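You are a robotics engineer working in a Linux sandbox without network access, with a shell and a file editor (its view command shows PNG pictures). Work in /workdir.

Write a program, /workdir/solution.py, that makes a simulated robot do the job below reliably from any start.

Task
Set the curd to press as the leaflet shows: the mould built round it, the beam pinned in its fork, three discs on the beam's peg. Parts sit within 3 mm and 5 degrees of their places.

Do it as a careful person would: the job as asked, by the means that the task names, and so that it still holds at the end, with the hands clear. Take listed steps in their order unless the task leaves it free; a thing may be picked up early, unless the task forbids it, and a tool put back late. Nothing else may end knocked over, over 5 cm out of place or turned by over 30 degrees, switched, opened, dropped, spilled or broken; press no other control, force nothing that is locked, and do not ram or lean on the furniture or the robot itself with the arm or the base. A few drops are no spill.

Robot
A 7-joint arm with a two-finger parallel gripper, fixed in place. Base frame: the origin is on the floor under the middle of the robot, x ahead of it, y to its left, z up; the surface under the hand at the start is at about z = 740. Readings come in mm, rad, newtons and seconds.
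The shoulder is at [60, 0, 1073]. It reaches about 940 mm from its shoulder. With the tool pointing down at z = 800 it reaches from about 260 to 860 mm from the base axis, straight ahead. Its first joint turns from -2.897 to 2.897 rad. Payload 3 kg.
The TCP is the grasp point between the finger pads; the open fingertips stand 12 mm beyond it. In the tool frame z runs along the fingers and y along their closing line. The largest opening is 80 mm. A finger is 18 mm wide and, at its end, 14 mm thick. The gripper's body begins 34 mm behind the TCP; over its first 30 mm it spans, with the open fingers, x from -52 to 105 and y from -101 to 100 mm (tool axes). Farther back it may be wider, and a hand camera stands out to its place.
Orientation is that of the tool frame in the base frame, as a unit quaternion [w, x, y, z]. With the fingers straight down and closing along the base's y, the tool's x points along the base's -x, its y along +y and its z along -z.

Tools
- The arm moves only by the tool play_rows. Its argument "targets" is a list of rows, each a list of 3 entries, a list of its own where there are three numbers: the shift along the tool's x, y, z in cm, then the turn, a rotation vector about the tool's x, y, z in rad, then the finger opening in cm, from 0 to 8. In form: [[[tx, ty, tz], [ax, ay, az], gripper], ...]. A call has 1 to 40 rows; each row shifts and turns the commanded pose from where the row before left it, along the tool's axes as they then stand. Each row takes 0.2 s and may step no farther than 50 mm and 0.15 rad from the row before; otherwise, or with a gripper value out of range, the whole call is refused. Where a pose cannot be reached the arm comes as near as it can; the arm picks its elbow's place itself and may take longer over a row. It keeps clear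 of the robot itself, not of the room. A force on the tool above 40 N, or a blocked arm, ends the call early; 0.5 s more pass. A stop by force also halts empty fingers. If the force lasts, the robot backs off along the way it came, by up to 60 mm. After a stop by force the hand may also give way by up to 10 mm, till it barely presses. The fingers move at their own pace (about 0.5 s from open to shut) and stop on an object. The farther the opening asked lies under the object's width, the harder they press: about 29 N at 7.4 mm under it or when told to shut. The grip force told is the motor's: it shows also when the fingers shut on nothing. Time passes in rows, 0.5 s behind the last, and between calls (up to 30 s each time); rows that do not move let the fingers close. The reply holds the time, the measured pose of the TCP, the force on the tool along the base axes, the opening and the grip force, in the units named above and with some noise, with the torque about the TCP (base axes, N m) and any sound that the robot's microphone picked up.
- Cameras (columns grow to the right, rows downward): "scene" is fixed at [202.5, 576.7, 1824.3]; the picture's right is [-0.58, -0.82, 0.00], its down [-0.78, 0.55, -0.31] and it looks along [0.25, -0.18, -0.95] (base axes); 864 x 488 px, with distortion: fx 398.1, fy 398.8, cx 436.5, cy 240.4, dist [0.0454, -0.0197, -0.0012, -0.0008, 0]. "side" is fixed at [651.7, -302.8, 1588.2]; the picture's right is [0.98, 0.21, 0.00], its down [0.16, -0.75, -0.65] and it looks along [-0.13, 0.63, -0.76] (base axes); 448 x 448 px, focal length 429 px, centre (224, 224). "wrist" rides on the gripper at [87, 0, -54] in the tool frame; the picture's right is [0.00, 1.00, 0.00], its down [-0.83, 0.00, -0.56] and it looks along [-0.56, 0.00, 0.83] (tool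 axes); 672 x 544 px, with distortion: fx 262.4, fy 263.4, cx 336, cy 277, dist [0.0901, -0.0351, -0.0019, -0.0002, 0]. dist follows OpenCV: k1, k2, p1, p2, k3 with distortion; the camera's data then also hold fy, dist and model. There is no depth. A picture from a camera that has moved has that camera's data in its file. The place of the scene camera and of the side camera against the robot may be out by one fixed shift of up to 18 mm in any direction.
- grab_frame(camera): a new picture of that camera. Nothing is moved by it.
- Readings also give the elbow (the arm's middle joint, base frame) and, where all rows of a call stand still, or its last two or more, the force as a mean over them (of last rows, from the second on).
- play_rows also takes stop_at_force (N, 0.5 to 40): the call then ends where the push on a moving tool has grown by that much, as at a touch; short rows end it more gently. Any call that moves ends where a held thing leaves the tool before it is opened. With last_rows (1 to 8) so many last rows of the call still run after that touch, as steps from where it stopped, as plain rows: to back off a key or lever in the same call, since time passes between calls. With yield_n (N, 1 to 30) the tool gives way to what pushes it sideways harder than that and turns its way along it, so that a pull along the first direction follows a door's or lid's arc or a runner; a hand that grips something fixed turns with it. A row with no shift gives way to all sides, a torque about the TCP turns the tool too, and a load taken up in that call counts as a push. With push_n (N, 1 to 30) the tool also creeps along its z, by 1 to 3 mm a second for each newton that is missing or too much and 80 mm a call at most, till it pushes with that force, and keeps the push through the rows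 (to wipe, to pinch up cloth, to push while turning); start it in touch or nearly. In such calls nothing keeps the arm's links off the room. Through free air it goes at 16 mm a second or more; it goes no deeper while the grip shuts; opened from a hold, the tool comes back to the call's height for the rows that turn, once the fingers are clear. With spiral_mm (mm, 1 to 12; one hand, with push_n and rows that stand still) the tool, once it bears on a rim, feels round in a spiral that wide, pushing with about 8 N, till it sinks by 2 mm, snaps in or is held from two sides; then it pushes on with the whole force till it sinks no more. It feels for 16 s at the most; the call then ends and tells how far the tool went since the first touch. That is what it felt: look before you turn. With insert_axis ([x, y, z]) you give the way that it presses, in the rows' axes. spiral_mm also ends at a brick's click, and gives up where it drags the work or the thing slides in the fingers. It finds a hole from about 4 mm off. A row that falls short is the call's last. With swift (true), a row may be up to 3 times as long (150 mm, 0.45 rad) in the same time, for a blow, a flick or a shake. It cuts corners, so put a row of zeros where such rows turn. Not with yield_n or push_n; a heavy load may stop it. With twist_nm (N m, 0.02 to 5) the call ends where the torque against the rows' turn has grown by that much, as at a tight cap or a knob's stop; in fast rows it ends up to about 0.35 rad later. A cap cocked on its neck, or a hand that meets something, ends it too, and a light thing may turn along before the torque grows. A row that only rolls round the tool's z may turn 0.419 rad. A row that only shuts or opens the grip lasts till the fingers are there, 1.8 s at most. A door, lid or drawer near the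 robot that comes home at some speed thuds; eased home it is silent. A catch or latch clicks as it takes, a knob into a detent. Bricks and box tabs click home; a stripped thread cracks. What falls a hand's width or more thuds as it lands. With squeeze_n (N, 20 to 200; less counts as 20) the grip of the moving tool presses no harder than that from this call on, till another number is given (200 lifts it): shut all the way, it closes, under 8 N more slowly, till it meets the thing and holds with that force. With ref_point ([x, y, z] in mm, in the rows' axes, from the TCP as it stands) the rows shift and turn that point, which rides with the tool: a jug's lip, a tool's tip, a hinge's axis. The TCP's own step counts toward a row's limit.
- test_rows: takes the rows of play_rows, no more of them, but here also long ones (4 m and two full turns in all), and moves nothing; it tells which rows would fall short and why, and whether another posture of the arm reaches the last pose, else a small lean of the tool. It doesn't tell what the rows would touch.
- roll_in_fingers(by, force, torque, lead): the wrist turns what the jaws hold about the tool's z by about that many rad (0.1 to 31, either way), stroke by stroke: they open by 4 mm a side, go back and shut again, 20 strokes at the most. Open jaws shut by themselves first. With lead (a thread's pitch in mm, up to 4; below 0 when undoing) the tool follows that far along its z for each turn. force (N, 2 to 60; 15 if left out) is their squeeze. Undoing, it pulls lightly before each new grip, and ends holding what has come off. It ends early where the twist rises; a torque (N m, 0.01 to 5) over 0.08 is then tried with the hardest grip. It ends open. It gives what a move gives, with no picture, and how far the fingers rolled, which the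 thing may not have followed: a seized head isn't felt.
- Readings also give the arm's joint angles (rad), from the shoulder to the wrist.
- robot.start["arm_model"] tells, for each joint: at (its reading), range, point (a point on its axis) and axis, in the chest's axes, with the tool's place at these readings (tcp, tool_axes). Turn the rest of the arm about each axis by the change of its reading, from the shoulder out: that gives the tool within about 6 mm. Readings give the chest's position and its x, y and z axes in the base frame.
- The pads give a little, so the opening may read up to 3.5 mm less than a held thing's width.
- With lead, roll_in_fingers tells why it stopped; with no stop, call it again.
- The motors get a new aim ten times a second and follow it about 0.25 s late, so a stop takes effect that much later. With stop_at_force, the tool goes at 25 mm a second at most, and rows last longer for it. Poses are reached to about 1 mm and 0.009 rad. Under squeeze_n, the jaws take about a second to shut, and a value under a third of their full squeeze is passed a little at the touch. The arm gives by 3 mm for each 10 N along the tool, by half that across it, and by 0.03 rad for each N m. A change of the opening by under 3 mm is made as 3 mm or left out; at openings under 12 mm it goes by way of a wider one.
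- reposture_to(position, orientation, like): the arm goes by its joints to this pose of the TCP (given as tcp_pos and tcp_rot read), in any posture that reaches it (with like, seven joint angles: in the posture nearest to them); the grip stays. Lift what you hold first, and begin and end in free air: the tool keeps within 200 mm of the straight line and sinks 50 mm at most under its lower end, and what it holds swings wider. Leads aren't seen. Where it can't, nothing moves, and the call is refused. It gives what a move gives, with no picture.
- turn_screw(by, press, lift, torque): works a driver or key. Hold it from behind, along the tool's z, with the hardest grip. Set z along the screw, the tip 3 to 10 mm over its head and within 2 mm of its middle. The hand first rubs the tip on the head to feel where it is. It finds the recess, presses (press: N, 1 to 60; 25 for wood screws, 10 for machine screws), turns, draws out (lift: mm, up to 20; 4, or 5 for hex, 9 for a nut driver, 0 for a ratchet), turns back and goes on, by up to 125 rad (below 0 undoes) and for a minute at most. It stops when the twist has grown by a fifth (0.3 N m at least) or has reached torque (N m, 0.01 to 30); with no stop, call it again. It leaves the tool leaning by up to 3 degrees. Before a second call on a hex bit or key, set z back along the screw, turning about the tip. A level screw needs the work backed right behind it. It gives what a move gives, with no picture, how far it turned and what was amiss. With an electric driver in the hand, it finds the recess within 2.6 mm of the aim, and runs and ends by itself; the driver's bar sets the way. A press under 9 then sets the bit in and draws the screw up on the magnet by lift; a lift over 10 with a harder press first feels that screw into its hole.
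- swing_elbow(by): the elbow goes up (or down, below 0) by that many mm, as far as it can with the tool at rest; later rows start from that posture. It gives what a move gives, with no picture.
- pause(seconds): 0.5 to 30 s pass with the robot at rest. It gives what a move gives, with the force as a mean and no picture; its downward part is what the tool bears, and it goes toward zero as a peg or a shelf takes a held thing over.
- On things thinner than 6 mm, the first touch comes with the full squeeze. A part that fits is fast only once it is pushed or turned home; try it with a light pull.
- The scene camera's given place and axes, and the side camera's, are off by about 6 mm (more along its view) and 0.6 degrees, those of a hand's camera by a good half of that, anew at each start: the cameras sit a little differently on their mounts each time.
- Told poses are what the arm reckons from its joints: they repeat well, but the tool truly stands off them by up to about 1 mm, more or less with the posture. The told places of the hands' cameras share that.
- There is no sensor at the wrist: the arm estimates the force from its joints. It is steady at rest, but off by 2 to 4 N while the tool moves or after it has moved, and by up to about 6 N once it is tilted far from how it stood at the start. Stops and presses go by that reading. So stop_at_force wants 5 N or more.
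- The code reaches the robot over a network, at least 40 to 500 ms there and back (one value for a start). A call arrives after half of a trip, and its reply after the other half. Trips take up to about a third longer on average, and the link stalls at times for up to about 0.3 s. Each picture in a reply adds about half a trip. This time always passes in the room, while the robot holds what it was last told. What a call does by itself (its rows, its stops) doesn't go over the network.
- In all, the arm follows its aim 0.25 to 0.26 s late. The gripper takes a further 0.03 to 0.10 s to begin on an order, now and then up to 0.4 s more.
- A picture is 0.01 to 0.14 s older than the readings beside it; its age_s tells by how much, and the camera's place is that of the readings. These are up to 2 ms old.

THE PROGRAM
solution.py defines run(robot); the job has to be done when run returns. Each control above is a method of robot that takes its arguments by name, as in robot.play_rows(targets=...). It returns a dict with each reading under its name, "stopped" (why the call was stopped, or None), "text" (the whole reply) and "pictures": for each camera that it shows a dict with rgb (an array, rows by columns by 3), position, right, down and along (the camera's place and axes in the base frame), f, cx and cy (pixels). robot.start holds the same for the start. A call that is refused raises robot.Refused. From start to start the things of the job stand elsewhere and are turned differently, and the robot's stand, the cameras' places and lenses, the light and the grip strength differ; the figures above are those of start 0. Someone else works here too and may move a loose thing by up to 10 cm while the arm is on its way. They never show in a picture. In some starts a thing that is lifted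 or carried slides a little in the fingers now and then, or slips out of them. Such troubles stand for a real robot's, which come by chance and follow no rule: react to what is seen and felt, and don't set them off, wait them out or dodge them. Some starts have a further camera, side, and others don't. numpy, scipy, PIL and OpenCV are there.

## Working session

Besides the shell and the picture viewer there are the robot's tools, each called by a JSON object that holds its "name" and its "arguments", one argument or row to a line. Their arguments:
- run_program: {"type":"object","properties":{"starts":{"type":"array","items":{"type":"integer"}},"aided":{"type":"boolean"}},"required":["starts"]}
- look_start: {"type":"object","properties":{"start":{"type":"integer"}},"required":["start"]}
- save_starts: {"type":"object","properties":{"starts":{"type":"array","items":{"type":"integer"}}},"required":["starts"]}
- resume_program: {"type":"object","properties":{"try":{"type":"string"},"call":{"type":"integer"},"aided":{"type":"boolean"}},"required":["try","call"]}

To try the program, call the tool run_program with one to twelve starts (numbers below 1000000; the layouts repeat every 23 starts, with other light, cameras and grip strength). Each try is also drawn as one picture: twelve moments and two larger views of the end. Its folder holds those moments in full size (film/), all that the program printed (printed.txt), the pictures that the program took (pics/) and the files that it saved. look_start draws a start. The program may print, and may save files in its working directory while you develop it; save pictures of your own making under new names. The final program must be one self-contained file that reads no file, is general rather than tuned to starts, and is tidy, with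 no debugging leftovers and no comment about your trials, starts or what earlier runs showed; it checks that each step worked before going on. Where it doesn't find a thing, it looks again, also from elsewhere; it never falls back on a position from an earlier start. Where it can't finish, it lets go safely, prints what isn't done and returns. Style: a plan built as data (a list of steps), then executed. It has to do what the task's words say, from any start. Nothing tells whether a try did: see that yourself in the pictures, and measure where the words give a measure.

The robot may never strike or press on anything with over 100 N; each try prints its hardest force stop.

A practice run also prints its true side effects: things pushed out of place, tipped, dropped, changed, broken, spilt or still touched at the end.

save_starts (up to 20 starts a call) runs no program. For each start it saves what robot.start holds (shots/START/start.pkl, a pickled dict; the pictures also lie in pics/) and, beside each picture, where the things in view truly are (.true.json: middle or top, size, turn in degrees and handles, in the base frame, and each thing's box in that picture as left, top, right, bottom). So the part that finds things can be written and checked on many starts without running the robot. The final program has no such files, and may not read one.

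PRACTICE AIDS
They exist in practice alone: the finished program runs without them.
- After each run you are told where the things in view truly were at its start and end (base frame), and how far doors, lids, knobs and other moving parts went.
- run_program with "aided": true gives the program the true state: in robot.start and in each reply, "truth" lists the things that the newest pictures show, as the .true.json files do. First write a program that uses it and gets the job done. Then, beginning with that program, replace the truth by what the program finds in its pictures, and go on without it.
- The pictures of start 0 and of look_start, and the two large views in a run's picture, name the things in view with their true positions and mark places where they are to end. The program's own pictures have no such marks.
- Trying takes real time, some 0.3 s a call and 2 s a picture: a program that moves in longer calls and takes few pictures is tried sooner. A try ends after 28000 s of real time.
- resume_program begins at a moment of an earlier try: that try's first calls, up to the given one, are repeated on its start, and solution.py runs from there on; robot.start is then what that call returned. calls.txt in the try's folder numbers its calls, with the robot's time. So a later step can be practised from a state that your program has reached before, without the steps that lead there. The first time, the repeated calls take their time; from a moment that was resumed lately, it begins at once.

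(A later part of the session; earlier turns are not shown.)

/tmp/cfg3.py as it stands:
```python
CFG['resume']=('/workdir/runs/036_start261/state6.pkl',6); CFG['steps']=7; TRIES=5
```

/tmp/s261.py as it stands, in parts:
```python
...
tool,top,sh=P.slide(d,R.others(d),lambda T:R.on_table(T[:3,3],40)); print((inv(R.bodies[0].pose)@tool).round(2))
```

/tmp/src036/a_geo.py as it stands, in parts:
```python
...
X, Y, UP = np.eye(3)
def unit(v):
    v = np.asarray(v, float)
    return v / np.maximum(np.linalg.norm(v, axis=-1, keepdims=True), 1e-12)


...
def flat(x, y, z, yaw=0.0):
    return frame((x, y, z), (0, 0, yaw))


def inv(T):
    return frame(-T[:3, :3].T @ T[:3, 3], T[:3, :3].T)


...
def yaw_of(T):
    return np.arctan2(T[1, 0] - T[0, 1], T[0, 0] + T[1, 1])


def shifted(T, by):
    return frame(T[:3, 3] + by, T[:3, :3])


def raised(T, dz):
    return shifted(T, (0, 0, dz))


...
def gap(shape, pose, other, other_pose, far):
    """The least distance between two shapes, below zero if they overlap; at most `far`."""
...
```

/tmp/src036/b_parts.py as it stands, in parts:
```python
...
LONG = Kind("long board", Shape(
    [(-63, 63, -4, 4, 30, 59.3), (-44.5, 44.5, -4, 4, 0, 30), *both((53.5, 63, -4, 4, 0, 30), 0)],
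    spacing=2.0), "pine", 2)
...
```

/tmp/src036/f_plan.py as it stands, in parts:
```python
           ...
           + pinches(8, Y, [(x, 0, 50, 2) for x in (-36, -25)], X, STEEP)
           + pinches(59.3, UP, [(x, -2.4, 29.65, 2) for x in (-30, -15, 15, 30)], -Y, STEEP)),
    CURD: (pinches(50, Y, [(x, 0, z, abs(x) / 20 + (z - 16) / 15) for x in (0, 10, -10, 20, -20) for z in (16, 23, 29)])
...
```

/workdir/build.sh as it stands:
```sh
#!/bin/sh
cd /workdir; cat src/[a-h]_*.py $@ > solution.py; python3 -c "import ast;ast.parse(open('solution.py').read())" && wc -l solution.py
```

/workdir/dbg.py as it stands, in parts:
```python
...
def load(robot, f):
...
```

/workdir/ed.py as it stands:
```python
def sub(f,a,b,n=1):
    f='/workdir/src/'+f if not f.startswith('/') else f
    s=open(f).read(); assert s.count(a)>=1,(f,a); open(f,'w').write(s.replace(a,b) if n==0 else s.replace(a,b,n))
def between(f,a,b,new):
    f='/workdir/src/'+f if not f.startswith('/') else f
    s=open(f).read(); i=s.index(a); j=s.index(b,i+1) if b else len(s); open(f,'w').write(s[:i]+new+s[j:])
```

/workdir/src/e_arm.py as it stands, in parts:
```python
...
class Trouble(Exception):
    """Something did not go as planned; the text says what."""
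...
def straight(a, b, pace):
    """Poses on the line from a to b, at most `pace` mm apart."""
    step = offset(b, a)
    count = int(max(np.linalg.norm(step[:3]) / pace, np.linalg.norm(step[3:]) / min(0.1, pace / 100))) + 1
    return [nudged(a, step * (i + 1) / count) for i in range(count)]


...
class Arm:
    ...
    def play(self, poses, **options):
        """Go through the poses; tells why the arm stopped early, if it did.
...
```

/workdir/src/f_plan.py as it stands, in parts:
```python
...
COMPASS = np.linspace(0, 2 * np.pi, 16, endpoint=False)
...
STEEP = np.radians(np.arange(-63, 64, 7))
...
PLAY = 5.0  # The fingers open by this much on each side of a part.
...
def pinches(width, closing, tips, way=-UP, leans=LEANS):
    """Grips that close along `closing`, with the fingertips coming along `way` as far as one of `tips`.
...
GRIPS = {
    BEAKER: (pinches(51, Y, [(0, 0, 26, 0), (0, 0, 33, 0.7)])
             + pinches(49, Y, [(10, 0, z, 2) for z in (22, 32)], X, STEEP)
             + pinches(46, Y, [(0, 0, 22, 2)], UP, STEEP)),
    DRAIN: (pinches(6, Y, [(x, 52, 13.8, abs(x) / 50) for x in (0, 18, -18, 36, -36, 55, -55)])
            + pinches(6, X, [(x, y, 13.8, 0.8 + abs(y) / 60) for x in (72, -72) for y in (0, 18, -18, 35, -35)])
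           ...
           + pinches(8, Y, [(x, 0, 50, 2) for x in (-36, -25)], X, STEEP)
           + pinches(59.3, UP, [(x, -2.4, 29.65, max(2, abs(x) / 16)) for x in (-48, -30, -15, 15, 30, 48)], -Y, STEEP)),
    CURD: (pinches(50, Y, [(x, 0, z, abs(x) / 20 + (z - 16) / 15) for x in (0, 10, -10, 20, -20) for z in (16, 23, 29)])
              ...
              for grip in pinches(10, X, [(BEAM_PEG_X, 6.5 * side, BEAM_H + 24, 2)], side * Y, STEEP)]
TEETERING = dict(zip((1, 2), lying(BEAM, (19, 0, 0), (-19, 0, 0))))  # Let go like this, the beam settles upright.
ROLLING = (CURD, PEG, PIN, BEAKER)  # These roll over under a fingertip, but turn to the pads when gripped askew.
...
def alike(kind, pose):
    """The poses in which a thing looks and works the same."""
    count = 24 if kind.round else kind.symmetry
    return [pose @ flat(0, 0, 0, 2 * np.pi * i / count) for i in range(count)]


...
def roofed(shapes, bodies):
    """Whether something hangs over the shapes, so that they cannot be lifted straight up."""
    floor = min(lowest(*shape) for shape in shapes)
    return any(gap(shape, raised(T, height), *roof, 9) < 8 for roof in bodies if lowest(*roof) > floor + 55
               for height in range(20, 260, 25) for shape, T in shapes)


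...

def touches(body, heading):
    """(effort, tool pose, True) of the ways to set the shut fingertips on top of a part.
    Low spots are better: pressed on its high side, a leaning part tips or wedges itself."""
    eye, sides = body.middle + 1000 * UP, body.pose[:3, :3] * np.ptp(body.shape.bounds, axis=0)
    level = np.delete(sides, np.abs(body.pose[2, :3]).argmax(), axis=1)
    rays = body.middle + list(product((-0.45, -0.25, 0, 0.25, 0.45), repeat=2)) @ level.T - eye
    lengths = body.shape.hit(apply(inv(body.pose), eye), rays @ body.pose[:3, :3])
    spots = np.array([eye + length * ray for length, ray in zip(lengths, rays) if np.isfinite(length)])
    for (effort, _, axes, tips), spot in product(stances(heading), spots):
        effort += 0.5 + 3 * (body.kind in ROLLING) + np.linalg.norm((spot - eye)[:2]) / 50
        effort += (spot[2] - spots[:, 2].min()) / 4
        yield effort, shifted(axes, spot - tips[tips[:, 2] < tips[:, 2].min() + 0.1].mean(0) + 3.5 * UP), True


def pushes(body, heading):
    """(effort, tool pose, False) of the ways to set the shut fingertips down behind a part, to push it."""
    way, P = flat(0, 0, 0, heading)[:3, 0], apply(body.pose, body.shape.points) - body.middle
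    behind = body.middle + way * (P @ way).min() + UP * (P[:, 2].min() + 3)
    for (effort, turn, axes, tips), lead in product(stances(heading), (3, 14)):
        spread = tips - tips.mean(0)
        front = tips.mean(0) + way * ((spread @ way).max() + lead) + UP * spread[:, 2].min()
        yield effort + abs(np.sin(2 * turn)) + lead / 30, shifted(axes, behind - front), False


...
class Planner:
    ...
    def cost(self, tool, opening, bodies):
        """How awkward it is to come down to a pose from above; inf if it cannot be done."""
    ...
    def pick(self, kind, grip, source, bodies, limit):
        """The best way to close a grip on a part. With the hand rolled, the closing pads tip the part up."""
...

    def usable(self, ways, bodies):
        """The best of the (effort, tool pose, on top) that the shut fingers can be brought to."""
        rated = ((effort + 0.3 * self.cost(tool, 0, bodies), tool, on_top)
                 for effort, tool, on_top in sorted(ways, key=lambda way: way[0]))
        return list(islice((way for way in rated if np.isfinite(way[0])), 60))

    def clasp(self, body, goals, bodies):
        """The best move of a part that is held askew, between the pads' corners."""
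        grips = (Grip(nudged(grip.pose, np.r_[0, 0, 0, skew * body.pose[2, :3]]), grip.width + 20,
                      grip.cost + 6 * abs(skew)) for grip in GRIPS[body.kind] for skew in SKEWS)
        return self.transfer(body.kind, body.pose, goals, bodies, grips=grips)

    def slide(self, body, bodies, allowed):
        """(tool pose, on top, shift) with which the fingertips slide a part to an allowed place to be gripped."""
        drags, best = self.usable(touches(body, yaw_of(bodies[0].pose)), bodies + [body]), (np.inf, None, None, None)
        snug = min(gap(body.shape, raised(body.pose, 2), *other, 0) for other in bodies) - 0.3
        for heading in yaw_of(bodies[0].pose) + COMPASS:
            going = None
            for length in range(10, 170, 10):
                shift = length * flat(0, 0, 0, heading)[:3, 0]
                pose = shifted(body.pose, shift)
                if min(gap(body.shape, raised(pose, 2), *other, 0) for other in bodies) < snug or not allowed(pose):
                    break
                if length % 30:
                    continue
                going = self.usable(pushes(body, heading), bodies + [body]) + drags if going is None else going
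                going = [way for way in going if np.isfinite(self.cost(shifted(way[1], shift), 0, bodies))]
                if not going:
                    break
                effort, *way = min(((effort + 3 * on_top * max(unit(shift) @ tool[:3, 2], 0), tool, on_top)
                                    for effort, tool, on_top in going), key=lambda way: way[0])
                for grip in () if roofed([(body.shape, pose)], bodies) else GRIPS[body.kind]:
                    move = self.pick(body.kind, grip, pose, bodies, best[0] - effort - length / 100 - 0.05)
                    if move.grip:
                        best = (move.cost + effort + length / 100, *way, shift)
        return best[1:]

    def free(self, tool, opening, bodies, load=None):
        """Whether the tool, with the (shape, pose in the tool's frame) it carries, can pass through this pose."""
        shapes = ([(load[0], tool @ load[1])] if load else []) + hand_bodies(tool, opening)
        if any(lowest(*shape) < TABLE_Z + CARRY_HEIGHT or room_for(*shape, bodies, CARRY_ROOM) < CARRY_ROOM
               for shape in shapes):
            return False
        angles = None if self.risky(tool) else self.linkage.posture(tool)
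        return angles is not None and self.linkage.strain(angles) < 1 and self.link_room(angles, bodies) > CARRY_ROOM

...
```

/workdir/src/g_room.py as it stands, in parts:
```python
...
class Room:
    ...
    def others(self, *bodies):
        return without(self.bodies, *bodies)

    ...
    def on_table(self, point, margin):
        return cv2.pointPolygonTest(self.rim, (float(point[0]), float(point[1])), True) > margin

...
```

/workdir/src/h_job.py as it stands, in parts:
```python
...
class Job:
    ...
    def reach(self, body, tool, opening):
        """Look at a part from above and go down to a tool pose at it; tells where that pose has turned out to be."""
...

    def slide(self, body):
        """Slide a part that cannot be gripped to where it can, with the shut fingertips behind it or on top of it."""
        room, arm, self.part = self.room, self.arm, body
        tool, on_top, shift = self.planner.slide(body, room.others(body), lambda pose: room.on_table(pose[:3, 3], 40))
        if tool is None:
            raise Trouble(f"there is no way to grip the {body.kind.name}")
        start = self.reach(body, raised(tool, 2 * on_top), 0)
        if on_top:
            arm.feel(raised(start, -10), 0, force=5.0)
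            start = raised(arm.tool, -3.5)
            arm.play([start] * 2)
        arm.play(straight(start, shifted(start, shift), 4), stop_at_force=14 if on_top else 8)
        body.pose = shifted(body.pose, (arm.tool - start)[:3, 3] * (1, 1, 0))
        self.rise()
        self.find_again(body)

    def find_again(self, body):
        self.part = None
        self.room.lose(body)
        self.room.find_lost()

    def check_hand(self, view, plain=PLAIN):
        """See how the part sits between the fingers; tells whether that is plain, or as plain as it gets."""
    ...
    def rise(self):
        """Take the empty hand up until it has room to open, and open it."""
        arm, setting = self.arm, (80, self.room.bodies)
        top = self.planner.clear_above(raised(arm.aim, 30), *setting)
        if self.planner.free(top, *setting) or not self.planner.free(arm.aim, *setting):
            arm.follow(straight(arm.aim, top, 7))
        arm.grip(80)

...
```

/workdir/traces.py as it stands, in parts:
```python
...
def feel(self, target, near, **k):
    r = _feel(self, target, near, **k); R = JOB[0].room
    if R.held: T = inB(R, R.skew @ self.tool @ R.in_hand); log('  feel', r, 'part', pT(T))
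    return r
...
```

{"name": "resume_program", "arguments": {
  "try": "036_start261",
  "call": 358,
  "aided": true
}}

```text
start 261: the program ran to its end; ended at 1212 s after 129 calls; force stops 0; side effects: none; picture: runs/042_start261/film.png
truly, at the start (base frame, mm): whey beaker middle [667.0, 493.0, 762.0], turned -85.0 degrees; drain board middle [379.0, 726.0, 752.0], turned 125.0 degrees; short mould board middle [178.0, 615.0, 779.0], turned 34.0 degrees; short mould board middle [156.0, 646.0, 779.0], turned 34.0 degrees; curd bundle middle [526.0, 365.0, 762.0], turned 53.0 degrees; long mould board middle [135.0, 678.0, 776.0], turned 34.0 degrees; long mould board middle [113.0, 709.0, 776.0], turned 34.0 degrees; pressing board middle [823.0, 398.0, 755.0], turned 19.0 degrees; pressing peg middle [482.0, 210.0, 761.0], turned 174.0 degrees; press beam middle [312.0, 316.0, 774.0], turned -44.0 degrees; hinge pin middle [604.0, 139.0, 762.0], turned -54.0 degrees; iron disc middle [639.0, 326.0, 746.0], turned -78.0 degrees; iron disc middle [759.0, 124.0, 746.0], turned -176.0 degrees; iron disc middle [658.0, 66.0, 746.0], turned 157.0 degrees
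truly, at the end (base frame, mm): whey beaker middle [362.0, 397.0, 768.0], turned -82.0 degrees; drain board middle [420.0, 456.0, 808.0], turned -45.0 degrees; short mould board middle [463.0, 430.0, 835.0], turned 45.0 degrees; short mould board middle [394.0, 498.0, 835.0], turned 45.0 degrees; curd bundle middle [428.0, 465.0, 831.0], turned 135.0 degrees; long mould board middle [326.0, 520.0, 766.0], turned 45.0 degrees; long mould board middle [451.0, 487.0, 839.0], turned 135.0 degrees; pressing board middle [823.0, 398.0, 755.0], turned 19.0 degrees; pressing peg middle [482.0, 210.0, 761.0], turned 174.0 degrees; press beam middle [312.0, 316.0, 774.0], turned -44.0 degrees; hinge pin middle [604.0, 139.0, 762.0], turned -54.0 degrees; iron disc middle [639.0, 326.0, 746.0], turned -78.0 degrees; iron disc middle [759.0, 124.0, 746.0], turned -176.0 degrees; iron disc middle [658.0, 66.0, 746.0], turned 157.0 degrees; board rack middle [146.0, 662.0, 750.0], turned 34.0 degrees
STOPPED 6 the fingers did not get the long board ['6:the fingers did not get the long board', '6:the fingers did not get the long board', '6:the fingers did not get the long board', '6:the fingers did not get the long board']
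```

```bash
cd /workdir && ls runs/042_start261 && grep -v "^   #.*play\|# Q" runs/042_start261/log.txt | cut -c1-220 | head -90; grep -n "squeeze" runs/042_start261/log.txt | cut -c1-220
```

```text
calls.txt
data.pkl
film
film.png
log.txt
pics
printed.txt
qs.pkl
solution.py
state14.pkl
state6.pkl
STEP 6 long board onto the near slots after call 0
 direct none
 >detour long board 
 <detour long board none None
 >slide long board
 >slide long board  
 <slide [279.2 525.9 781.2 yaw -109.6 tilt 15.7] top True [-63.63 -63.65   0.  ]
   #4 picture 1
 >measure long board 
 <measure [318.0 552.3 757.6 yaw -134.8 tilt 75.9] ev 0.99
   #6 picture 2
 >measure long board 
 <measure [318.1 552.0 757.7 yaw -134.7 tilt 75.9] ev 0.92
 >find long board  
   #15 picture 3
   #17 picture 4
   #19 picture 5
   #21 picture 6
   #23 picture 7
   #25 picture 8
 >fallen long board 
 <fallen 0.94 [303.7 538.6 757.3 yaw -134.9 tilt 77.3]
 <find True [303.7 538.6 757.3 yaw -134.9 tilt 77.3]
 direct none
 >detour long board 
 <detour long board cost 5.3 grip [-48.    12.21  29.65] lean -21 open 75.8 [116.9 486.4 803.0 yaw 30.0 tilt 90.0]
 >take long board 
   #28 t926 swin 0 {'by': 200} -> [289.7 484.  858.4] F[-1.5 -1.7  0.4] w76.0 g0 {'out of reach, approached as far as the arm can': 'row 1'}
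   #30 picture 9
 >measure long board 
 <measure [304.0 539.0 757.3 yaw 45.1 tilt 77.3] ev 0.97
   #32 picture 10
 >measure long board 
 <measure [304.0 539.0 757.2 yaw 45.1 tilt 77.3] ev 0.93
 TROUBLE the fingers did not get the long board
 >recover
 >find long board  
   #40 picture 11
   #42 picture 12
   #44 picture 13
   #46 picture 14
   #48 picture 15
   #50 picture 16
 >fallen long board 
 <fallen 0.94 [304.3 538.9 757.2 yaw 45.3 tilt 74.6]
 <find True [304.3 538.9 757.2 yaw 45.3 tilt 74.6]
 >inspect  long board
   #51 picture 17
   #53 picture 18
   #55 picture 19
 >follow_lever 
 <follow_lever []
 <inspect built True
 direct none
 >detour long board 
 <detour long board cost 5.5 grip [-48.    12.21  29.65] lean -21 open 76.0 [116.9 486.4 803.0 yaw 30.0 tilt 90.0]
 >take long board 
   #58 t1016 swin 0 {'by': 200} -> [290.  485.2 861.6] F[-2.1 -4.  -1.9] w76.0 g0 {'out of reach, approached as far as the arm can': 'row 1'}
   #60 picture 20
 >measure long board 
 <measure [304.8 539.0 757.3 yaw 45.2 tilt 74.6] ev 0.97
   #62 picture 21
 >measure long board 
 <measure [304.7 539.1 757.3 yaw 45.1 tilt 74.6] ev 0.93
 TROUBLE the fingers did not get the long board
 >recover
 >find long board  
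   #70 picture 22
   #72 picture 23
   #74 picture 24
   #76 picture 25
   #78 picture 26
   #80 picture 27
 >fallen long board 
 <fallen 0.93 [304.3 539.0 757.3 yaw 45.3 tilt 74.7]
 <find True [304.3 539.0 757.3 yaw 45.3 tilt 74.7]
 >inspect  long board
   #81 picture 28
   #83 picture 29
   #85 t1099 swin 0 {'by': 200} -> [430.6 463.7 939.6] F[-1.1 -3.   0.7] w79.8 g0 {'out of reach, approached as far as the arm can': 'row 1'}
   #86 picture 30
 >follow_lever 
 <follow_lever []
 <inspect built True
 direct none
 >detour long board 
 <detour long board cost 5.5 grip [-48.    12.21  29.65] lean -21 open 76.0 [116.9 486.4 803.0 yaw 30.0 tilt 90.0]
 >take long board 
   #89 t1108 swin 0 {'by': 200} -> [290.1 485.7 860.2] F[-1.6 -0.2 -1.3] w75.8 g0 {'out of reach, approached as far as the arm can': 'row 1'}
   #91 picture 31
65:   #35 t934 play 3 {'squeeze_n': 200} -> [297.8 476.5 782.2] F[ 11.2 -21.5  11.4] w28.2 g37 
125:   #65 t1024 play 3 {'squeeze_n': 200} -> [298.8 476.5 783.9] F[ 13.7 -24.9  15.4] w28.0 g36 
191:   #96 t1115 play 3 {'squeeze_n': 200} -> [299.5 477.2 783.9] F[ 10.3 -24.   12.5] w28.2 g37 
251:   #126 t1205 play 3 {'squeeze_n': 200} -> [300.2 477.9 784.3] F[ 11.1 -23.8  15.4] w28.2 g37 
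```

View /workdir/runs/042_start261/film.png

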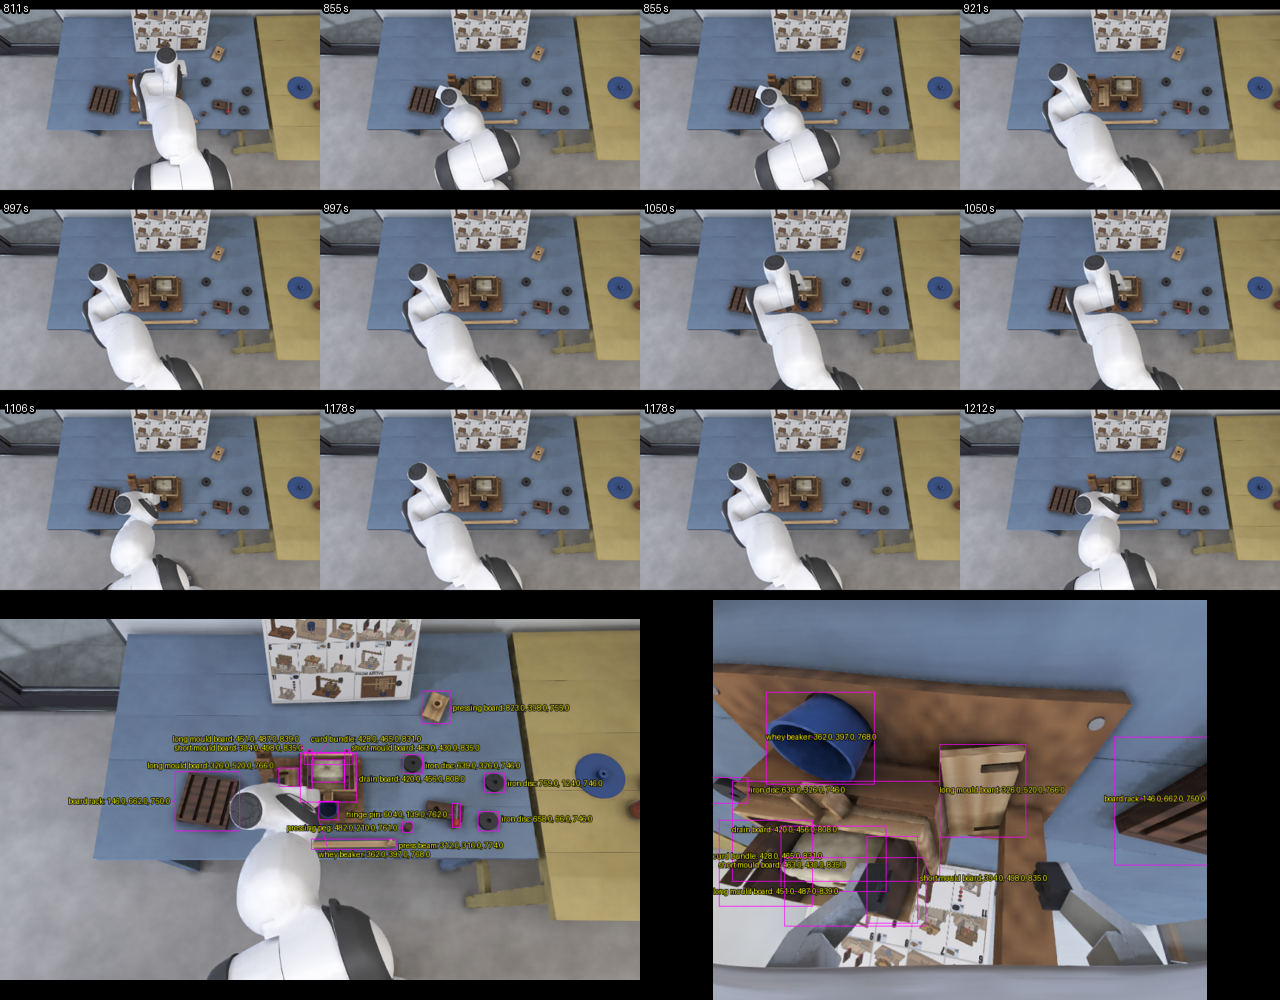

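```bash
cd /workdir && cat > /tmp/e.py <<'E'
from ed import *
sub('f_plan.py', "max(2, abs(x) / 16)) for x in (-48, -30, -15, 15, 30, 48)]", "max(2, abs(x) / 16)) for x in (-58, -30, -15, 15, 30, 58)]")
E
PYTHONPATH=. python3 /tmp/e.py; grep -n "29.65" src/f_plan.py; awk 'length>120' src/*.py; sed -n 55,70p runs/042_start261/log.txt | cut -c1-200; echo "CFG['resume']=('/workdir/runs/036_start261/state6.pkl',6); CFG['steps']=7; TRIES=4" > /tmp/cfg3.py; ./build.sh dbg.py traces.py /tmp/cfg3.py
```

```text
49:           + pinches(59.3, UP, [(x, -2.4, 29.65, max(2, abs(x) / 16)) for x in (-58, -30, -15, 15, 30, 58)], -Y, STEEP)),
           + pinches(59.3, UP, [(x, -2.4, 29.65, max(2, abs(x) / 16)) for x in (-58, -30, -15, 15, 30, 58)], -Y, STEEP)),
 <measure [304.0 539.0 757.3 yaw 45.1 tilt 77.3] ev 0.97
   #31 t929 play 5  -> [290.6 485.1 798.7] F[-3.9 -1.4 -0.8] w76.0 g0 
   # Q [ 1.53  0.5  -0.45  2.36 -0.8   0.04  1.15] planned [ 1.06  0.46  0.    2.29 -1.25  0.22  1.46]
   #32 picture 10
 >measure long board 
 <measure [304.0 539.0 757.2 yaw 45.1 tilt 77.3] ev 0.93
   #33 t930 play 2  -> [290.4 485.2 792. ] F[-2.2 -2.7 -0.6] w76.0 g0 
   # Q [ 1.54  0.52 -0.46  2.35 -0.8   0.03  1.16] planned [ 1.05  0.48  0.    2.27 -1.29  0.22  1.49]
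   #34 t932 play 5 {'stop_at_force': 7.0} -> [290.7 484.9 778.2] F[-1.7 -2.2  1.7] w76.0 g0 
   # Q [ 1.56  0.56 -0.48  2.33 -0.81 -0.01  1.18] planned [ 1.05  0.52  0.    2.25 -1.35  0.21  1.56]
   #35 t934 play 3 {'squeeze_n': 200} -> [297.8 476.5 782.2] F[ 11.2 -21.5  11.4] w28.2 g37 
   # Q [ 1.55  0.55 -0.49  2.35 -0.81  0.01  1.17] planned [ 1.03  0.5   0.    2.27 -1.34  0.22  1.53]
 TROUBLE the fingers did not get the long board
 >recover
   #36 t936 play 3  -> [299.1 475.5 782.4] F[-5.4 -1.7 -0.4] w38.2 g0 
   # Q [ 1.56  0.55 -0.5   2.35 -0.82  0.    1.17] planned [ 1.03  0.5   0.    2.27 -1.35  0.22  1.53]
2363 solution.py
```

{"name": "resume_program", "arguments": {
  "try": "036_start261",
  "call": 358,
  "aided": true
}}

```text
start 261: the program ran to its end; ended at 1111 s after 128 calls; force stops 0; side effects: none; picture: runs/043_start261/film.png
truly, at the start (base frame, mm): whey beaker middle [667.0, 493.0, 762.0], turned -85.0 degrees; drain board middle [379.0, 726.0, 752.0], turned 125.0 degrees; short mould board middle [178.0, 615.0, 779.0], turned 34.0 degrees; short mould board middle [156.0, 646.0, 779.0], turned 34.0 degrees; curd bundle middle [526.0, 365.0, 762.0], turned 53.0 degrees; long mould board middle [135.0, 678.0, 776.0], turned 34.0 degrees; long mould board middle [113.0, 709.0, 776.0], turned 34.0 degrees; pressing board middle [823.0, 398.0, 755.0], turned 19.0 degrees; pressing peg middle [482.0, 210.0, 761.0], turned 174.0 degrees; press beam middle [312.0, 316.0, 774.0], turned -44.0 degrees; hinge pin middle [604.0, 139.0, 762.0], turned -54.0 degrees; iron disc middle [639.0, 326.0, 746.0], turned -78.0 degrees; iron disc middle [759.0, 124.0, 746.0], turned -176.0 degrees; iron disc middle [658.0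, 66.0, 746.0], turned 157.0 degrees
truly, at the end (base frame, mm): whey beaker middle [362.0, 397.0, 768.0], turned -82.0 degrees; drain board middle [420.0, 456.0, 808.0], turned -45.0 degrees; short mould board middle [463.0, 430.0, 835.0], turned 45.0 degrees; short mould board middle [394.0, 498.0, 835.0], turned 45.0 degrees; curd bundle middle [428.0, 465.0, 831.0], turned 135.0 degrees; long mould board middle [-54.0, 771.0, 770.0], turned -150.0 degrees; long mould board middle [451.0, 487.0, 839.0], turned 135.0 degrees; pressing board middle [823.0, 398.0, 755.0], turned 19.0 degrees; pressing peg middle [482.0, 210.0, 761.0], turned 174.0 degrees; press beam middle [312.0, 316.0, 774.0], turned -44.0 degrees; hinge pin middle [604.0, 139.0, 762.0], turned -54.0 degrees; iron disc middle [639.0, 326.0, 746.0], turned -78.0 degrees; iron disc middle [759.0, 124.0, 746.0], turned -176.0 degrees; iron disc middle [658.0, 66.0, 746.0], turned 157.0 degrees; board rack middle [146.0, 662.0, 750.0], turned 34.0 degrees
STOPPED 6 it slipped out of the fingers ['6:it slipped out of the fingers', '6:slid 6/6', '6:it slipped out of the fingers']
```

```bash
cd /workdir && grep -v "^   #.*play\|# Q\|picture" runs/043_start261/log.txt | cut -c1-200 | head -120; grep -n "squeeze" runs/043_start261/log.txt | cut -c1-220
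```

```text
STEP 6 long board onto the near slots after call 0
 direct none
 >detour long board 
 <detour long board cost 9.6 grip [-58.    10.67  29.65] lean -7 open 75.6 [-82.1 771.2 744.0 yaw 90.0 tilt 90.0]
 >take long board 
 >measure long board 
 <measure [317.1 551.8 757.7 yaw 45.2 tilt 75.9] ev 0.99
 >measure long board 
 <measure [317.0 551.8 757.8 yaw 45.2 tilt 75.9] ev 0.97
 >set_down   
 TROUBLE it slipped out of the fingers
 >recover
 >find long board  
 >fallen long board 
 <fallen 0.93 [310.2 545.9 808.9 yaw -3.2 tilt 89.5]
 <find True [310.2 545.9 808.9 yaw -3.2 tilt 89.5]
 >inspect  long board
 >follow_lever 
 <follow_lever []
 <inspect built True
 direct none
 >detour long board 
 <detour long board cost 5.7 grip [-58.    12.19  29.65] lean -7 open 69.3 [667.9 231.2 803.0 yaw 0.0 tilt 90.0]
 >take long board 
 >measure long board 
 <measure [310.2 546.0 808.9 yaw -3.3 tilt 89.5] ev 0.79
 >measure long board 
 <measure [310.0 546.0 808.8 yaw -3.1 tilt 89.5] ev 0.45
 >set_down   
 check_hand True 1.05 still 1.05 change (5.8 0.1 2.4 | 0.0 5.6 0.0) skew@tool (0.0 0.0 0.0 | 0.0 0.0 0.0)
   #45 t944 swin 0 {'by': 200} -> [697.9 244.8 957.2] F[-3.1 -4.5 -1.4] w59.0 g37 {'out of reach, approached as far as the arm can': 'row 1'}
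 check_hand True 0.98 still 0.98 change (0.0 0.1 0.1 | -0.0 0.0 0.0) skew@tool (0.0 0.0 0.0 | 0.0 0.0 0.0)
 TROUBLE it slipped out of the fingers
 >recover
 >find long board  
    TRUTH long mould board [692.0, 155.0, 744.0] 90.0 90
    TRUTH clamp disc [986.0, -74.0, 749.0] -45.0 0
   #60 t972 swin 0 {'by': 200} -> [639.2 253.  961.1] F[-2.3 -3.4 -2.1] w80.0 g0 {'out of reach, approached as far as the arm can': 'row 1'}
   #63 t976 swin 0 {'by': 200} -> [667.2 286.  961. ] F[-1.2 -4.6 -1.3] w80.0 g0 {'out of reach, approached as far as the arm can': 'row 1'}
 >fallen long board 
 <fallen 0.92 [661.7 155.4 743.6 yaw 89.6 tilt 90.0]
 <find True [661.7 155.4 743.6 yaw 89.6 tilt 90.0]
 >inspect  long board
   #67 t1004 swin 0 {'by': 200} -> [472.7 467.3 938.5] F[-2.6 -2.   0.7] w80.0 g0 {'out of reach, approached as far as the arm can': 'row 1'}
 >follow_lever 
 <follow_lever []
 <inspect built True
 direct none
 >detour long board 
 <detour long board cost 4.5 grip [30.   12.66 29.65] lean 28 open 69.3 [652.9 -8.8 803.0 yaw 180.0 tilt 90.0]
 >take long board 
 >measure long board 
 <measure [661.8 154.9 743.6 yaw 89.5 tilt 90.0] ev 0.99
 >measure long board 
 <measure [661.6 154.9 743.6 yaw 89.6 tilt 90.0] ev 0.93
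 >set_down   
    TRUTH long mould board [691.0, 155.0, 838.0] 90.0 90
 check_hand True 1.22 still 1.22 change (0.3 0.0 0.2 | -0.0 0.1 -0.0) skew@tool (0.0 0.0 0.0 | 0.0 0.0 0.0)
   #84 t1035 swin 0 {'by': 200} -> [682.8 -22.  929.7] F[-1.1 -0.3 -1.1] w59.0 g37 {'out of reach, approached as far as the arm can': 'row 1'}
    TRUTH long mould board [683.0, -10.0, 900.0] -161.0 90
 check_hand True 1.22 still 1.22 change (0.1 0.0 0.0 | 0.0 0.0 -0.1) skew@tool (0.0 0.0 0.0 | 0.0 0.0 0.0)
    TRUTH long mould board [683.0, -8.0, 819.0] -91.0 90
 check_hand True 1.24 still 1.24 change (0.0 0.0 -0.0 | -0.0 0.0 -0.0) skew@tool (0.0 0.0 0.0 | 0.0 0.0 0.0)
  feel False part [494.7 -175.2 63.1 yaw -135.3 tilt 89.9]
  feel False part [494.8 -175.4 63.1 yaw -135.3 tilt 89.9]
 >let_go
 direct none
 >detour long board 
 <detour long board cost 3.6 grip [-50.61   0.    50.  ] lean -21 open 18.0 [-52.4 771.2 740.0 yaw 30.0 tilt 0.0]
 >take long board 
   #99 t1064 swin 0 {'by': 200} -> [703.2  -9.5 949.8] F[ 1.1 -3.9 -2.3] w18.0 g0 {'out of reach, approached as far as the arm can': 'row 1'}
    TRUTH long mould board [683.0, -10.0, 803.0] 90.0 90
 >measure long board 
 <measure [652.8 -10.1 802.5 yaw 0.0 tilt 89.9] ev 0.96
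 >measure long board 
 <measure [653.0 -10.0 802.5 yaw -0.2 tilt 89.9] ev 0.99
 >set_down   
   #109 t1077 swin 0 {'by': 200} -> [703.4 -10.1 947.8] F[-1.4 -2.8 -0.1] w8.0 g37 {'out of reach, approached as far as the arm can': 'row 1'}
    TRUTH long mould board [683.0, -10.0, 898.0] 88.0 90
 check_hand True 1.20 still 1.20 change (0.1 0.2 0.1 | -0.0 -0.0 0.1) skew@tool (0.0 0.0 0.0 | 0.0 0.0 0.0)
   #113 t1089 swin 0 {'by': 200} -> [-97.1 745.7 885.7] F[-1.2 -0.7 -2. ] w8.0 g37 {'out of reach, approached as far as the arm can': 'row 1'}
    TRUTH long mould board [-54.0, 771.0, 866.0] -150.0 0
 check_hand True 1.20 still 1.20 change (0.1 0.0 0.1 | -0.0 -0.0 0.0) skew@tool (0.0 0.0 0.0 | 0.0 0.0 0.0)
    TRUTH long mould board [-52.0, 771.0, 786.0] -150.0 0
 check_hand True 1.20 still 1.20 change (0.0 0.0 0.0 | -0.0 -0.0 0.0) skew@tool (0.0 0.0 0.0 | 0.0 0.0 0.0)
  feel False part [-555.6 -122.3 0.2 yaw 74.6 tilt 0.3]
  feel False part [-555.6 -122.2 0.1 yaw 74.7 tilt 0.3]
 >let_go
STOPPED it slipped out of the fingers ['6:it slipped out of the fingers', '6:slid 6/6', '6:it slipped out of the fingers']
18:   #9 t837 play 3 {'squeeze_n': 200} -> [295.  491.8 777.3] F[-5.   1.  -1.3] w58.8 g36 
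68:   #40 t932 play 3 {'squeeze_n': 200} -> [310.7 504.6 860.6] F[-2.2 -2.5  0.1] w59.0 g38 
139:   #79 t1025 play 3 {'squeeze_n': 200} -> [691.4 184.3 756.2] F[-2.1 -3.5 -3.7] w59.0 g37 
204:   #106 t1072 play 3 {'squeeze_n': 200} -> [703.2  -9.5 853. ] F[-1.8 -2.5  0.3] w8.0 g37 
```

View /workdir/runs/043_start261/film.png

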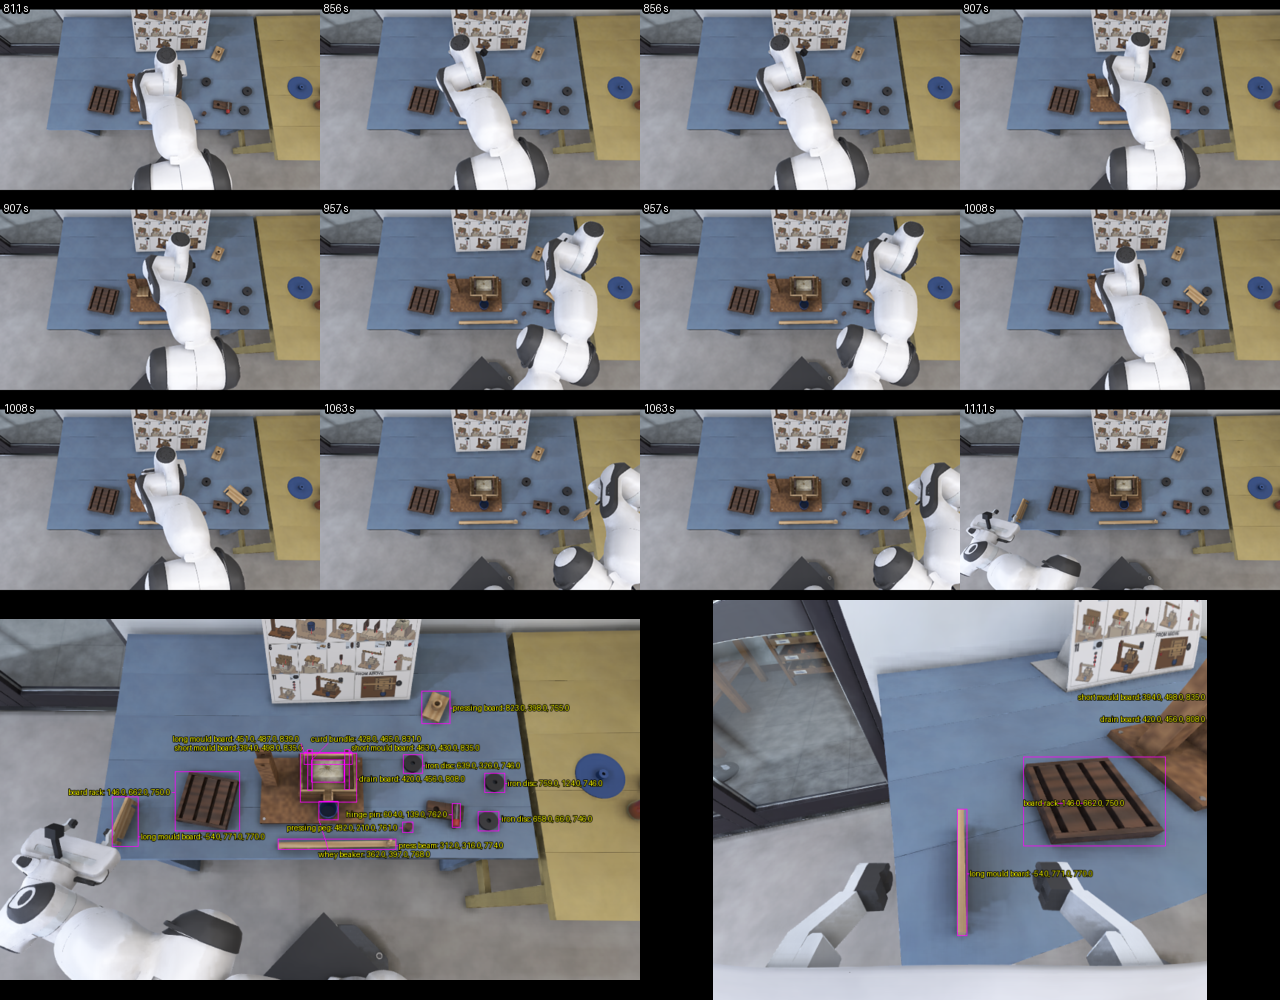

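```bash
cd /workdir && cp -r src /tmp/src043 && cat > /tmp/e.py <<'E'
from ed import *
sub('f_plan.py', "[(x, -2.4, 29.65, max(2, abs(x) / 16)) for x in (-58, -30, -15, 15, 30, 58)]", "[(x, -2.4, 29.65, 2) for x in (-30, -15, 15, 30)]")
sub('f_plan.py', "TEETERING = dict(", """# Grips by which a fallen part can be drawn along, but not lifted.
TOWING = {LONG: pinches(59.3, UP, [(x, -2.4, 29.65, 0) for x in (-58, 58)], -Y, STEEP)}
TEETERING = dict(""")
between('f_plan.py', "def touches(body", "    eye, sides", '''class Contact:
    """A tool pose from which a part can be slid: the shut fingertips are behind it or `on_top` of it,
    or the fingers pinch it from `opening`."""

    def __init__(self, effort, tool, on_top=False, opening=0.0):
        self.effort, self.tool, self.on_top, self.opening = effort, tool, on_top, opening

    def effort_along(self, shift):
        return self.effort + 3 * self.on_top * max(unit(shift) @ self.tool[:3, 2], 0)


def tows(body):
    """The contacts with a part's end between the pads."""
    for grip, T in product(TOWING.get(body.kind, ()), alike(body.kind, body.pose)):
        yield Contact(grip.cost, T @ grip.pose, opening=grip.width + 2 * PLAY)


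def touches(body, heading):
    """The contacts on top of a part. Low spots are better: pressed on its high side, a leaning part tips or wedges."""
''')
sub('f_plan.py', "        yield effort, shifted(axes, spot - tips[tips[:, 2] < tips[:, 2].min() + 0.1].mean(0) + 3.5 * UP), True",
 "        tip = tips[tips[:, 2] < tips[:, 2].min() + 0.1].mean(0)\n        yield Contact(effort, shifted(axes, spot - tip + 3.5 * UP), on_top=True)")
sub('f_plan.py', '''"""(effort, tool pose, False) of the ways to set the shut fingertips down behind a part, to push it."""''', '''"""The contacts behind a part, to push it toward the heading."""''')
sub('f_plan.py', "        yield effort + abs(np.sin(2 * turn)) + lead / 30, shifted(axes, behind - front), False", "        yield Contact(effort + abs(np.sin(2 * turn)) + lead / 30, shifted(axes, behind - front))")
between('f_plan.py', "    def usable(self", "    def clasp(", '''    def usable(self, contacts, bodies):
        """The best of the contacts that the hand can come to, with the effort of that added."""
        def rated(contact):
            contact.effort += 0.3 * self.cost(contact.tool, contact.opening, bodies)
            return np.isfinite(contact.effort)

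        return list(islice(filter(rated, sorted(contacts, key=lambda contact: contact.effort)), 60))

''')
between('f_plan.py', "    def slide(self, body", "    def free(self", '''    def slide(self, body, bodies, allowed):
        """The contact and the shift by which a part is slid to an allowed place where it can be gripped."""
        yaw, best = yaw_of(bodies[0].pose), (np.inf, None, None)
        drags = self.usable([*tows(body), *touches(body, yaw)], bodies + [body])
        snug = min(gap(body.shape, raised(body.pose, 2), *other, 0) for other in bodies) - 0.3
        for heading in yaw + COMPASS:
            going = None
            for length in range(10, 170, 10):
                shift = length * flat(0, 0, 0, heading)[:3, 0]
                pose = shifted(body.pose, shift)
                if min(gap(body.shape, raised(pose, 2), *other, 0) for other in bodies) < snug or not allowed(pose):
                    break
                if length % 30:
                    continue
                going = self.usable(pushes(body, heading), bodies + [body]) + drags if going is None else going
                going = [way for way in going if np.isfinite(self.cost(shifted(way.tool, shift), way.opening, bodies))]
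                if not going:
                    break
                contact = min(going, key=lambda way: way.effort_along(shift))
                effort = contact.effort_along(shift) + length / 100
                for grip in () if roofed([(body.shape, pose)], bodies) else GRIPS[body.kind]:
                    move = self.pick(body.kind, grip, pose, bodies, best[0] - effort - 0.05)
                    if move.grip:
                        best = (move.cost + effort, contact, shift)
        return best[1:]

''')
between('h_job.py', "    def slide(self, body):", "    def find_again(", '''    def slide(self, body):
        """Push, drag or tow a part that cannot be gripped to where it can."""
        room, arm, self.part = self.room, self.arm, body
        contact, shift = self.planner.slide(body, room.others(body), lambda pose: room.on_table(pose[:3, 3], 40))
        if contact is None:
            raise Trouble(f"there is no way to grip the {body.kind.name}")
        start = self.reach(body, raised(contact.tool, 2 * contact.on_top), contact.opening)
        if contact.on_top:
            arm.feel(raised(start, -10), 0, force=5.0)
            start = raised(arm.tool, -3.5)
            arm.play([start] * 2)
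        elif contact.opening:
            arm.grip(0, squeeze_n=200)
            start = raised(arm.tool, 2)
        arm.play(straight(start, shifted(start, shift), 4), stop_at_force=14 if contact.on_top or contact.opening else 8)
        body.pose = shifted(body.pose, (arm.tool - start)[:3, 3] * (1, 1, 0))
        if contact.opening:
            arm.grip(contact.opening)
        self.rise()
        self.find_again(body)

''')
sub('h_job.py', "        arm.play(straight(start, shifted(start, shift), 4), stop_at_force=14 if contact.on_top or contact.opening else 8)",
 "        force = 14 if contact.on_top or contact.opening else 8\n        arm.play(straight(start, shifted(start, shift), 4), stop_at_force=force)")
E
PYTHONPATH=. python3 /tmp/e.py; awk 'length>120' src/*.py; grep -n "slide" traces.py dbg.py; cat /tmp/s261.py | head -40
```

```text
traces.py:11:trace(Planner, 'clasp', lambda s, r, *a: mv(r)); trace(Job, 'take'); trace(Job, 'set_down'); trace(Job, 'let_go'); trace(Job, 'slide'); trace(Job, 'put_down')
traces.py:14:trace(Planner, 'slide', lambda s, r, *a: r[0] is not None and '%s top %s %s' % (pT(r[0]), r[1], r[2]))
import sys; sys.path.insert(0,'/tmp')
from st import *
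run='036_start261'; J=rebuild(run); R=J.room; P=J.planner; L=P.linkage
build(R,6); d=one(R,LONG); R.bodies.remove(d); d.holder=None
G=grabs(run); N=sorted(G)
calls=[l.split() for l in open(f'/workdir/runs/{run}/calls.txt')]
slow=[int(b[0]) for a,b in zip(calls,calls[1:]) if float(b[1])-float(a[1])>18]; print(slow)
for n0 in (320,):
    ns=[n for n in N if n<n0][-6:]
    V=[View(pic(G[n]),80,R.mount,R.table) for n in ns]; c=np.array([336,530,758.])
    sc,pose=R.search(V,c,220).fallen(LONG,c); print(ns,round(sc,2),(inv(R.bodies[0].pose)@pose).round(2)[:3].tolist())
d.pose=pose; R.bodies.append(d); save(J,f'/workdir/runs/{run}/state6.pkl',0)
print('gap',[(b.kind.name,round(gap(d.shape,raised(d.pose,2),*b,9),1)) for b in R.others(d)][:1])
print('shoulder in B',apply(inv(R.bodies[0].pose),L.shoulder))
t=time.time(); print(P.slide(d,R.others(d),lambda T:R.on_table(T[:3,3],40)),time.time()-t)
print(len(P.usable(touches(d,yaw_of(R.bodies[0].pose)),R.bodies)),[len(P.usable(pushes(d,yaw_of(R.bodies[0].pose)+h),R.bodies)) for h in (np.pi/2,-np.pi/2)])
ims=[draw(v,R.bodies,1,[d]) for v in V]; cv2.imwrite('v/a.png',tile(ims,3))
tool,top,sh=P.slide(d,R.others(d),lambda T:R.on_table(T[:3,3],40)); print((inv(R.bodies[0].pose)@tool).round(2))
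```

```bash
cd /workdir && sed -i "s|trace(Planner, 'slide', lambda s, r, \*a: .*|trace(Planner, 'slide', lambda s, r, *a: r[0] is not None and '%s top %s open %s %s' % (pT(r[0].tool), r[0].on_top, r[0].opening, r[1]))|" traces.py && echo "CFG['resume']=('/workdir/runs/036_start261/state6.pkl',6); CFG['steps']=7; TRIES=8" > /tmp/cfg3.py && ./build.sh dbg.py traces.py /tmp/cfg3.py && cat > /tmp/t1.py <<'E'
import sys; sys.path.insert(0,'/workdir')
from solution import *
class R0:
    Refused=Exception
d=pickle.load(open('/workdir/runs/036_start261/state6.pkl','rb'))
r=R0(); r.start=d['start']
J=load(r,'/workdir/runs/036_start261/state6.pkl'); R=J.room; P=J.planner
b=[b for b in R.bodies if b.kind is LONG and not b.built][0]
t=time.time(); c,s=P.slide(b,R.others(b),lambda T:R.on_table(T[:3,3],40)); print(vars(c),s,time.time()-t)
E
./py /tmp/t1.py
```

```text
2391 solution.py
{'effort': np.float64(2.433645680250069), 'tool': array([[  0.9 ,   0.39,   0.19, 279.22],
       [  0.36,  -0.91,   0.2 , 525.94],
       [  0.25,  -0.11,  -0.96, 781.16],
       [  0.  ,   0.  ,   0.  ,   1.  ]]), 'on_top': True, 'opening': 0.0} [-63.63 -63.65   0.  ] 17.661450147628784
```

```bash
cd /workdir && cat >> /tmp/t1.py <<'E'
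O=R.others(b); B=R.bodies[0].pose
U=P.usable(list(tows(b)),R.bodies)
for c in U:
    print(round(c.effort,2),(inv(B)@c.tool)[:3,3].round(1),(inv(B)@c.tool)[:3,[0,2]].T.round(2).tolist(),[round(P.cost(shifted(c.tool,-L*B[:3,1]),c.opening,O),1) for L in (30,60,90,120)])
for L in (30,60,90,120):
    pose=shifted(b.pose,-L*B[:3,1]); print(L,min(P.pick(LONG,g,pose,O,np.inf).cost for g in GRIPS[LONG]))
E
./py /tmp/t1.py
```

```text
{'effort': np.float64(2.433645680250069), 'tool': array([[  0.9 ,   0.39,   0.19, 279.22],
       [  0.36,  -0.91,   0.2 , 525.94],
       [  0.25,  -0.11,  -0.96, 781.16],
       [  0.  ,   0.  ,   0.  ,   1.  ]]), 'on_top': True, 'opening': 0.0} [-63.63 -63.65   0.  ] 17.470759868621826
30 4.404365253022842
60 3.2907027185066484
90 2.4242921802487434
120 2.0623372966484013
```

```bash
cd /workdir && cat > /tmp/e.py <<'E'
from ed import *
between('f_plan.py', "def tows(body):", "def touches(body", "")
sub('f_plan.py', "    def clasp(self", '''    def tows(self, body, bodies):
        """The contacts with a part's end between the pads."""
        moves = (self.pick(body.kind, grip, body.pose, bodies, np.inf) for grip in TOWING.get(body.kind, ()))
        return [Contact(move.grip.cost, move.pick, opening=move.opening) for move in moves if move.grip]

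    def clasp(self''')
sub('f_plan.py', "[*tows(body), *touches(body, yaw)]", "[*self.tows(body, bodies), *touches(body, yaw)]")
E
PYTHONPATH=. python3 /tmp/e.py; awk 'length>120' src/*.py; ./build.sh dbg.py traces.py /tmp/cfg3.py; sed -i 's/list(tows(b))/P.tows(b,O)/' /tmp/t1.py; ./py /tmp/t1.py
```

```text
2390 solution.py
{'effort': np.float64(1.191146217174794), 'tool': array([[ -0.69,  -0.7 ,   0.19, 295.37],
       [ -0.71,   0.7 ,  -0.01, 492.52],
       [ -0.13,  -0.15,  -0.98, 777.55],
       [  0.  ,   0.  ,   0.  ,   1.  ]]), 'on_top': False, 'opening': np.float64(75.59532810782551)} [-63.63 -63.65   0.  ] 18.629754066467285
1.19 [-112.8  -73.5   37.4] [[0.02, -0.99, -0.13], [0.15, 0.13, -0.98]] [np.float64(0.1), np.float64(0.1), np.float64(0.2), np.float64(0.2)]
30 4.404365253022842
60 3.2907027185066484
90 2.4242921802487434
120 2.0623372966484013
```

{"name": "resume_program", "arguments": {
  "try": "036_start261",
  "call": 358,
  "aided": true
}}

```text
start 261: the program ran to its end; ended at 1082 s after 108 calls; force stops 0; side effects: none; picture: runs/044_start261/film.png
truly, at the start (base frame, mm): whey beaker middle [667.0, 493.0, 762.0], turned -85.0 degrees; drain board middle [379.0, 726.0, 752.0], turned 125.0 degrees; short mould board middle [178.0, 615.0, 779.0], turned 34.0 degrees; short mould board middle [156.0, 646.0, 779.0], turned 34.0 degrees; curd bundle middle [526.0, 365.0, 762.0], turned 53.0 degrees; long mould board middle [135.0, 678.0, 776.0], turned 34.0 degrees; long mould board middle [113.0, 709.0, 776.0], turned 34.0 degrees; pressing board middle [823.0, 398.0, 755.0], turned 19.0 degrees; pressing peg middle [482.0, 210.0, 761.0], turned 174.0 degrees; press beam middle [312.0, 316.0, 774.0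], turned -44.0 degrees; hinge pin middle [604.0, 139.0, 762.0], turned -54.0 degrees; iron disc middle [639.0, 326.0, 746.0], turned -78.0 degrees; iron disc middle [759.0, 124.0, 746.0], turned -176.0 degrees; iron disc middle [658.0, 66.0, 746.0], turned 157.0 degrees
truly, at the end (base frame, mm): whey beaker middle [362.0, 397.0, 768.0], turned -82.0 degrees; drain board middle [420.0, 456.0, 808.0], turned -45.0 degrees; short mould board middle [463.0, 430.0, 835.0], turned 45.0 degrees; short mould board middle [393.0, 499.0, 835.0], turned 45.0 degrees; curd bundle middle [428.0, 465.0, 831.0], turned 135.0 degrees; long mould board middle [405.0, 442.0, 839.0], turned 135.0 degrees; long mould board middle [450.0, 487.0, 839.0], turned 135.0 degrees; pressing board middle [823.0, 398.0, 755.0], turned 19.0 degrees; pressing peg middle [482.0, 210.0, 761.0], turned 174.0 degrees; press beam middle [312.0, 316.0, 774.0], turned -44.0 degrees; hinge pin middle [604.0, 139.0, 762.0], turned -54.0 degrees; iron disc middle [639.0, 326.0, 746.0], turned -78.0 degrees; iron disc middle [759.0, 124.0, 746.0], turned -176.0 degrees; iron disc middle [658.0, 66.0, 746.0], turned 157.0 degrees; pin rest middle [585.0, 162.0, 752.0], turned -54.0 degrees; board rack middle [146.0, 662.0, 750.0], turned 34.0 degrees
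DONE ['6:slid 3/0']
```

```bash
cd /workdir && cp -r src /tmp/src044 && ls runs/036_start255/ && sed -n 170,182p runs/036_start255/calls.txt | cut -c1-150 && echo "CFG['resume']=('/workdir/runs/036_start255/state1.pkl',1); CFG['steps']=2" > /tmp/cfg4.py && ./build.sh dbg.py traces.py /tmp/cfg4.py
```

```text
calls.txt
film
film.png
pics
printed.txt
solution.py
state1.pkl
170 452.2 s swing_elbow
171 452.4 s grab_frame
172 482.6 s grab_frame
173 490.3 s play_rows
174 490.5 s grab_frame
175 494.9 s play_rows
176 495.1 s grab_frame
177 502.6 s play_rows
178 503.9 s play_rows
179 505.8 s play_rows
180 507.1 s play_rows
181 516.4 s play_rows
182 519.9 s play_rows
2390 solution.py
```

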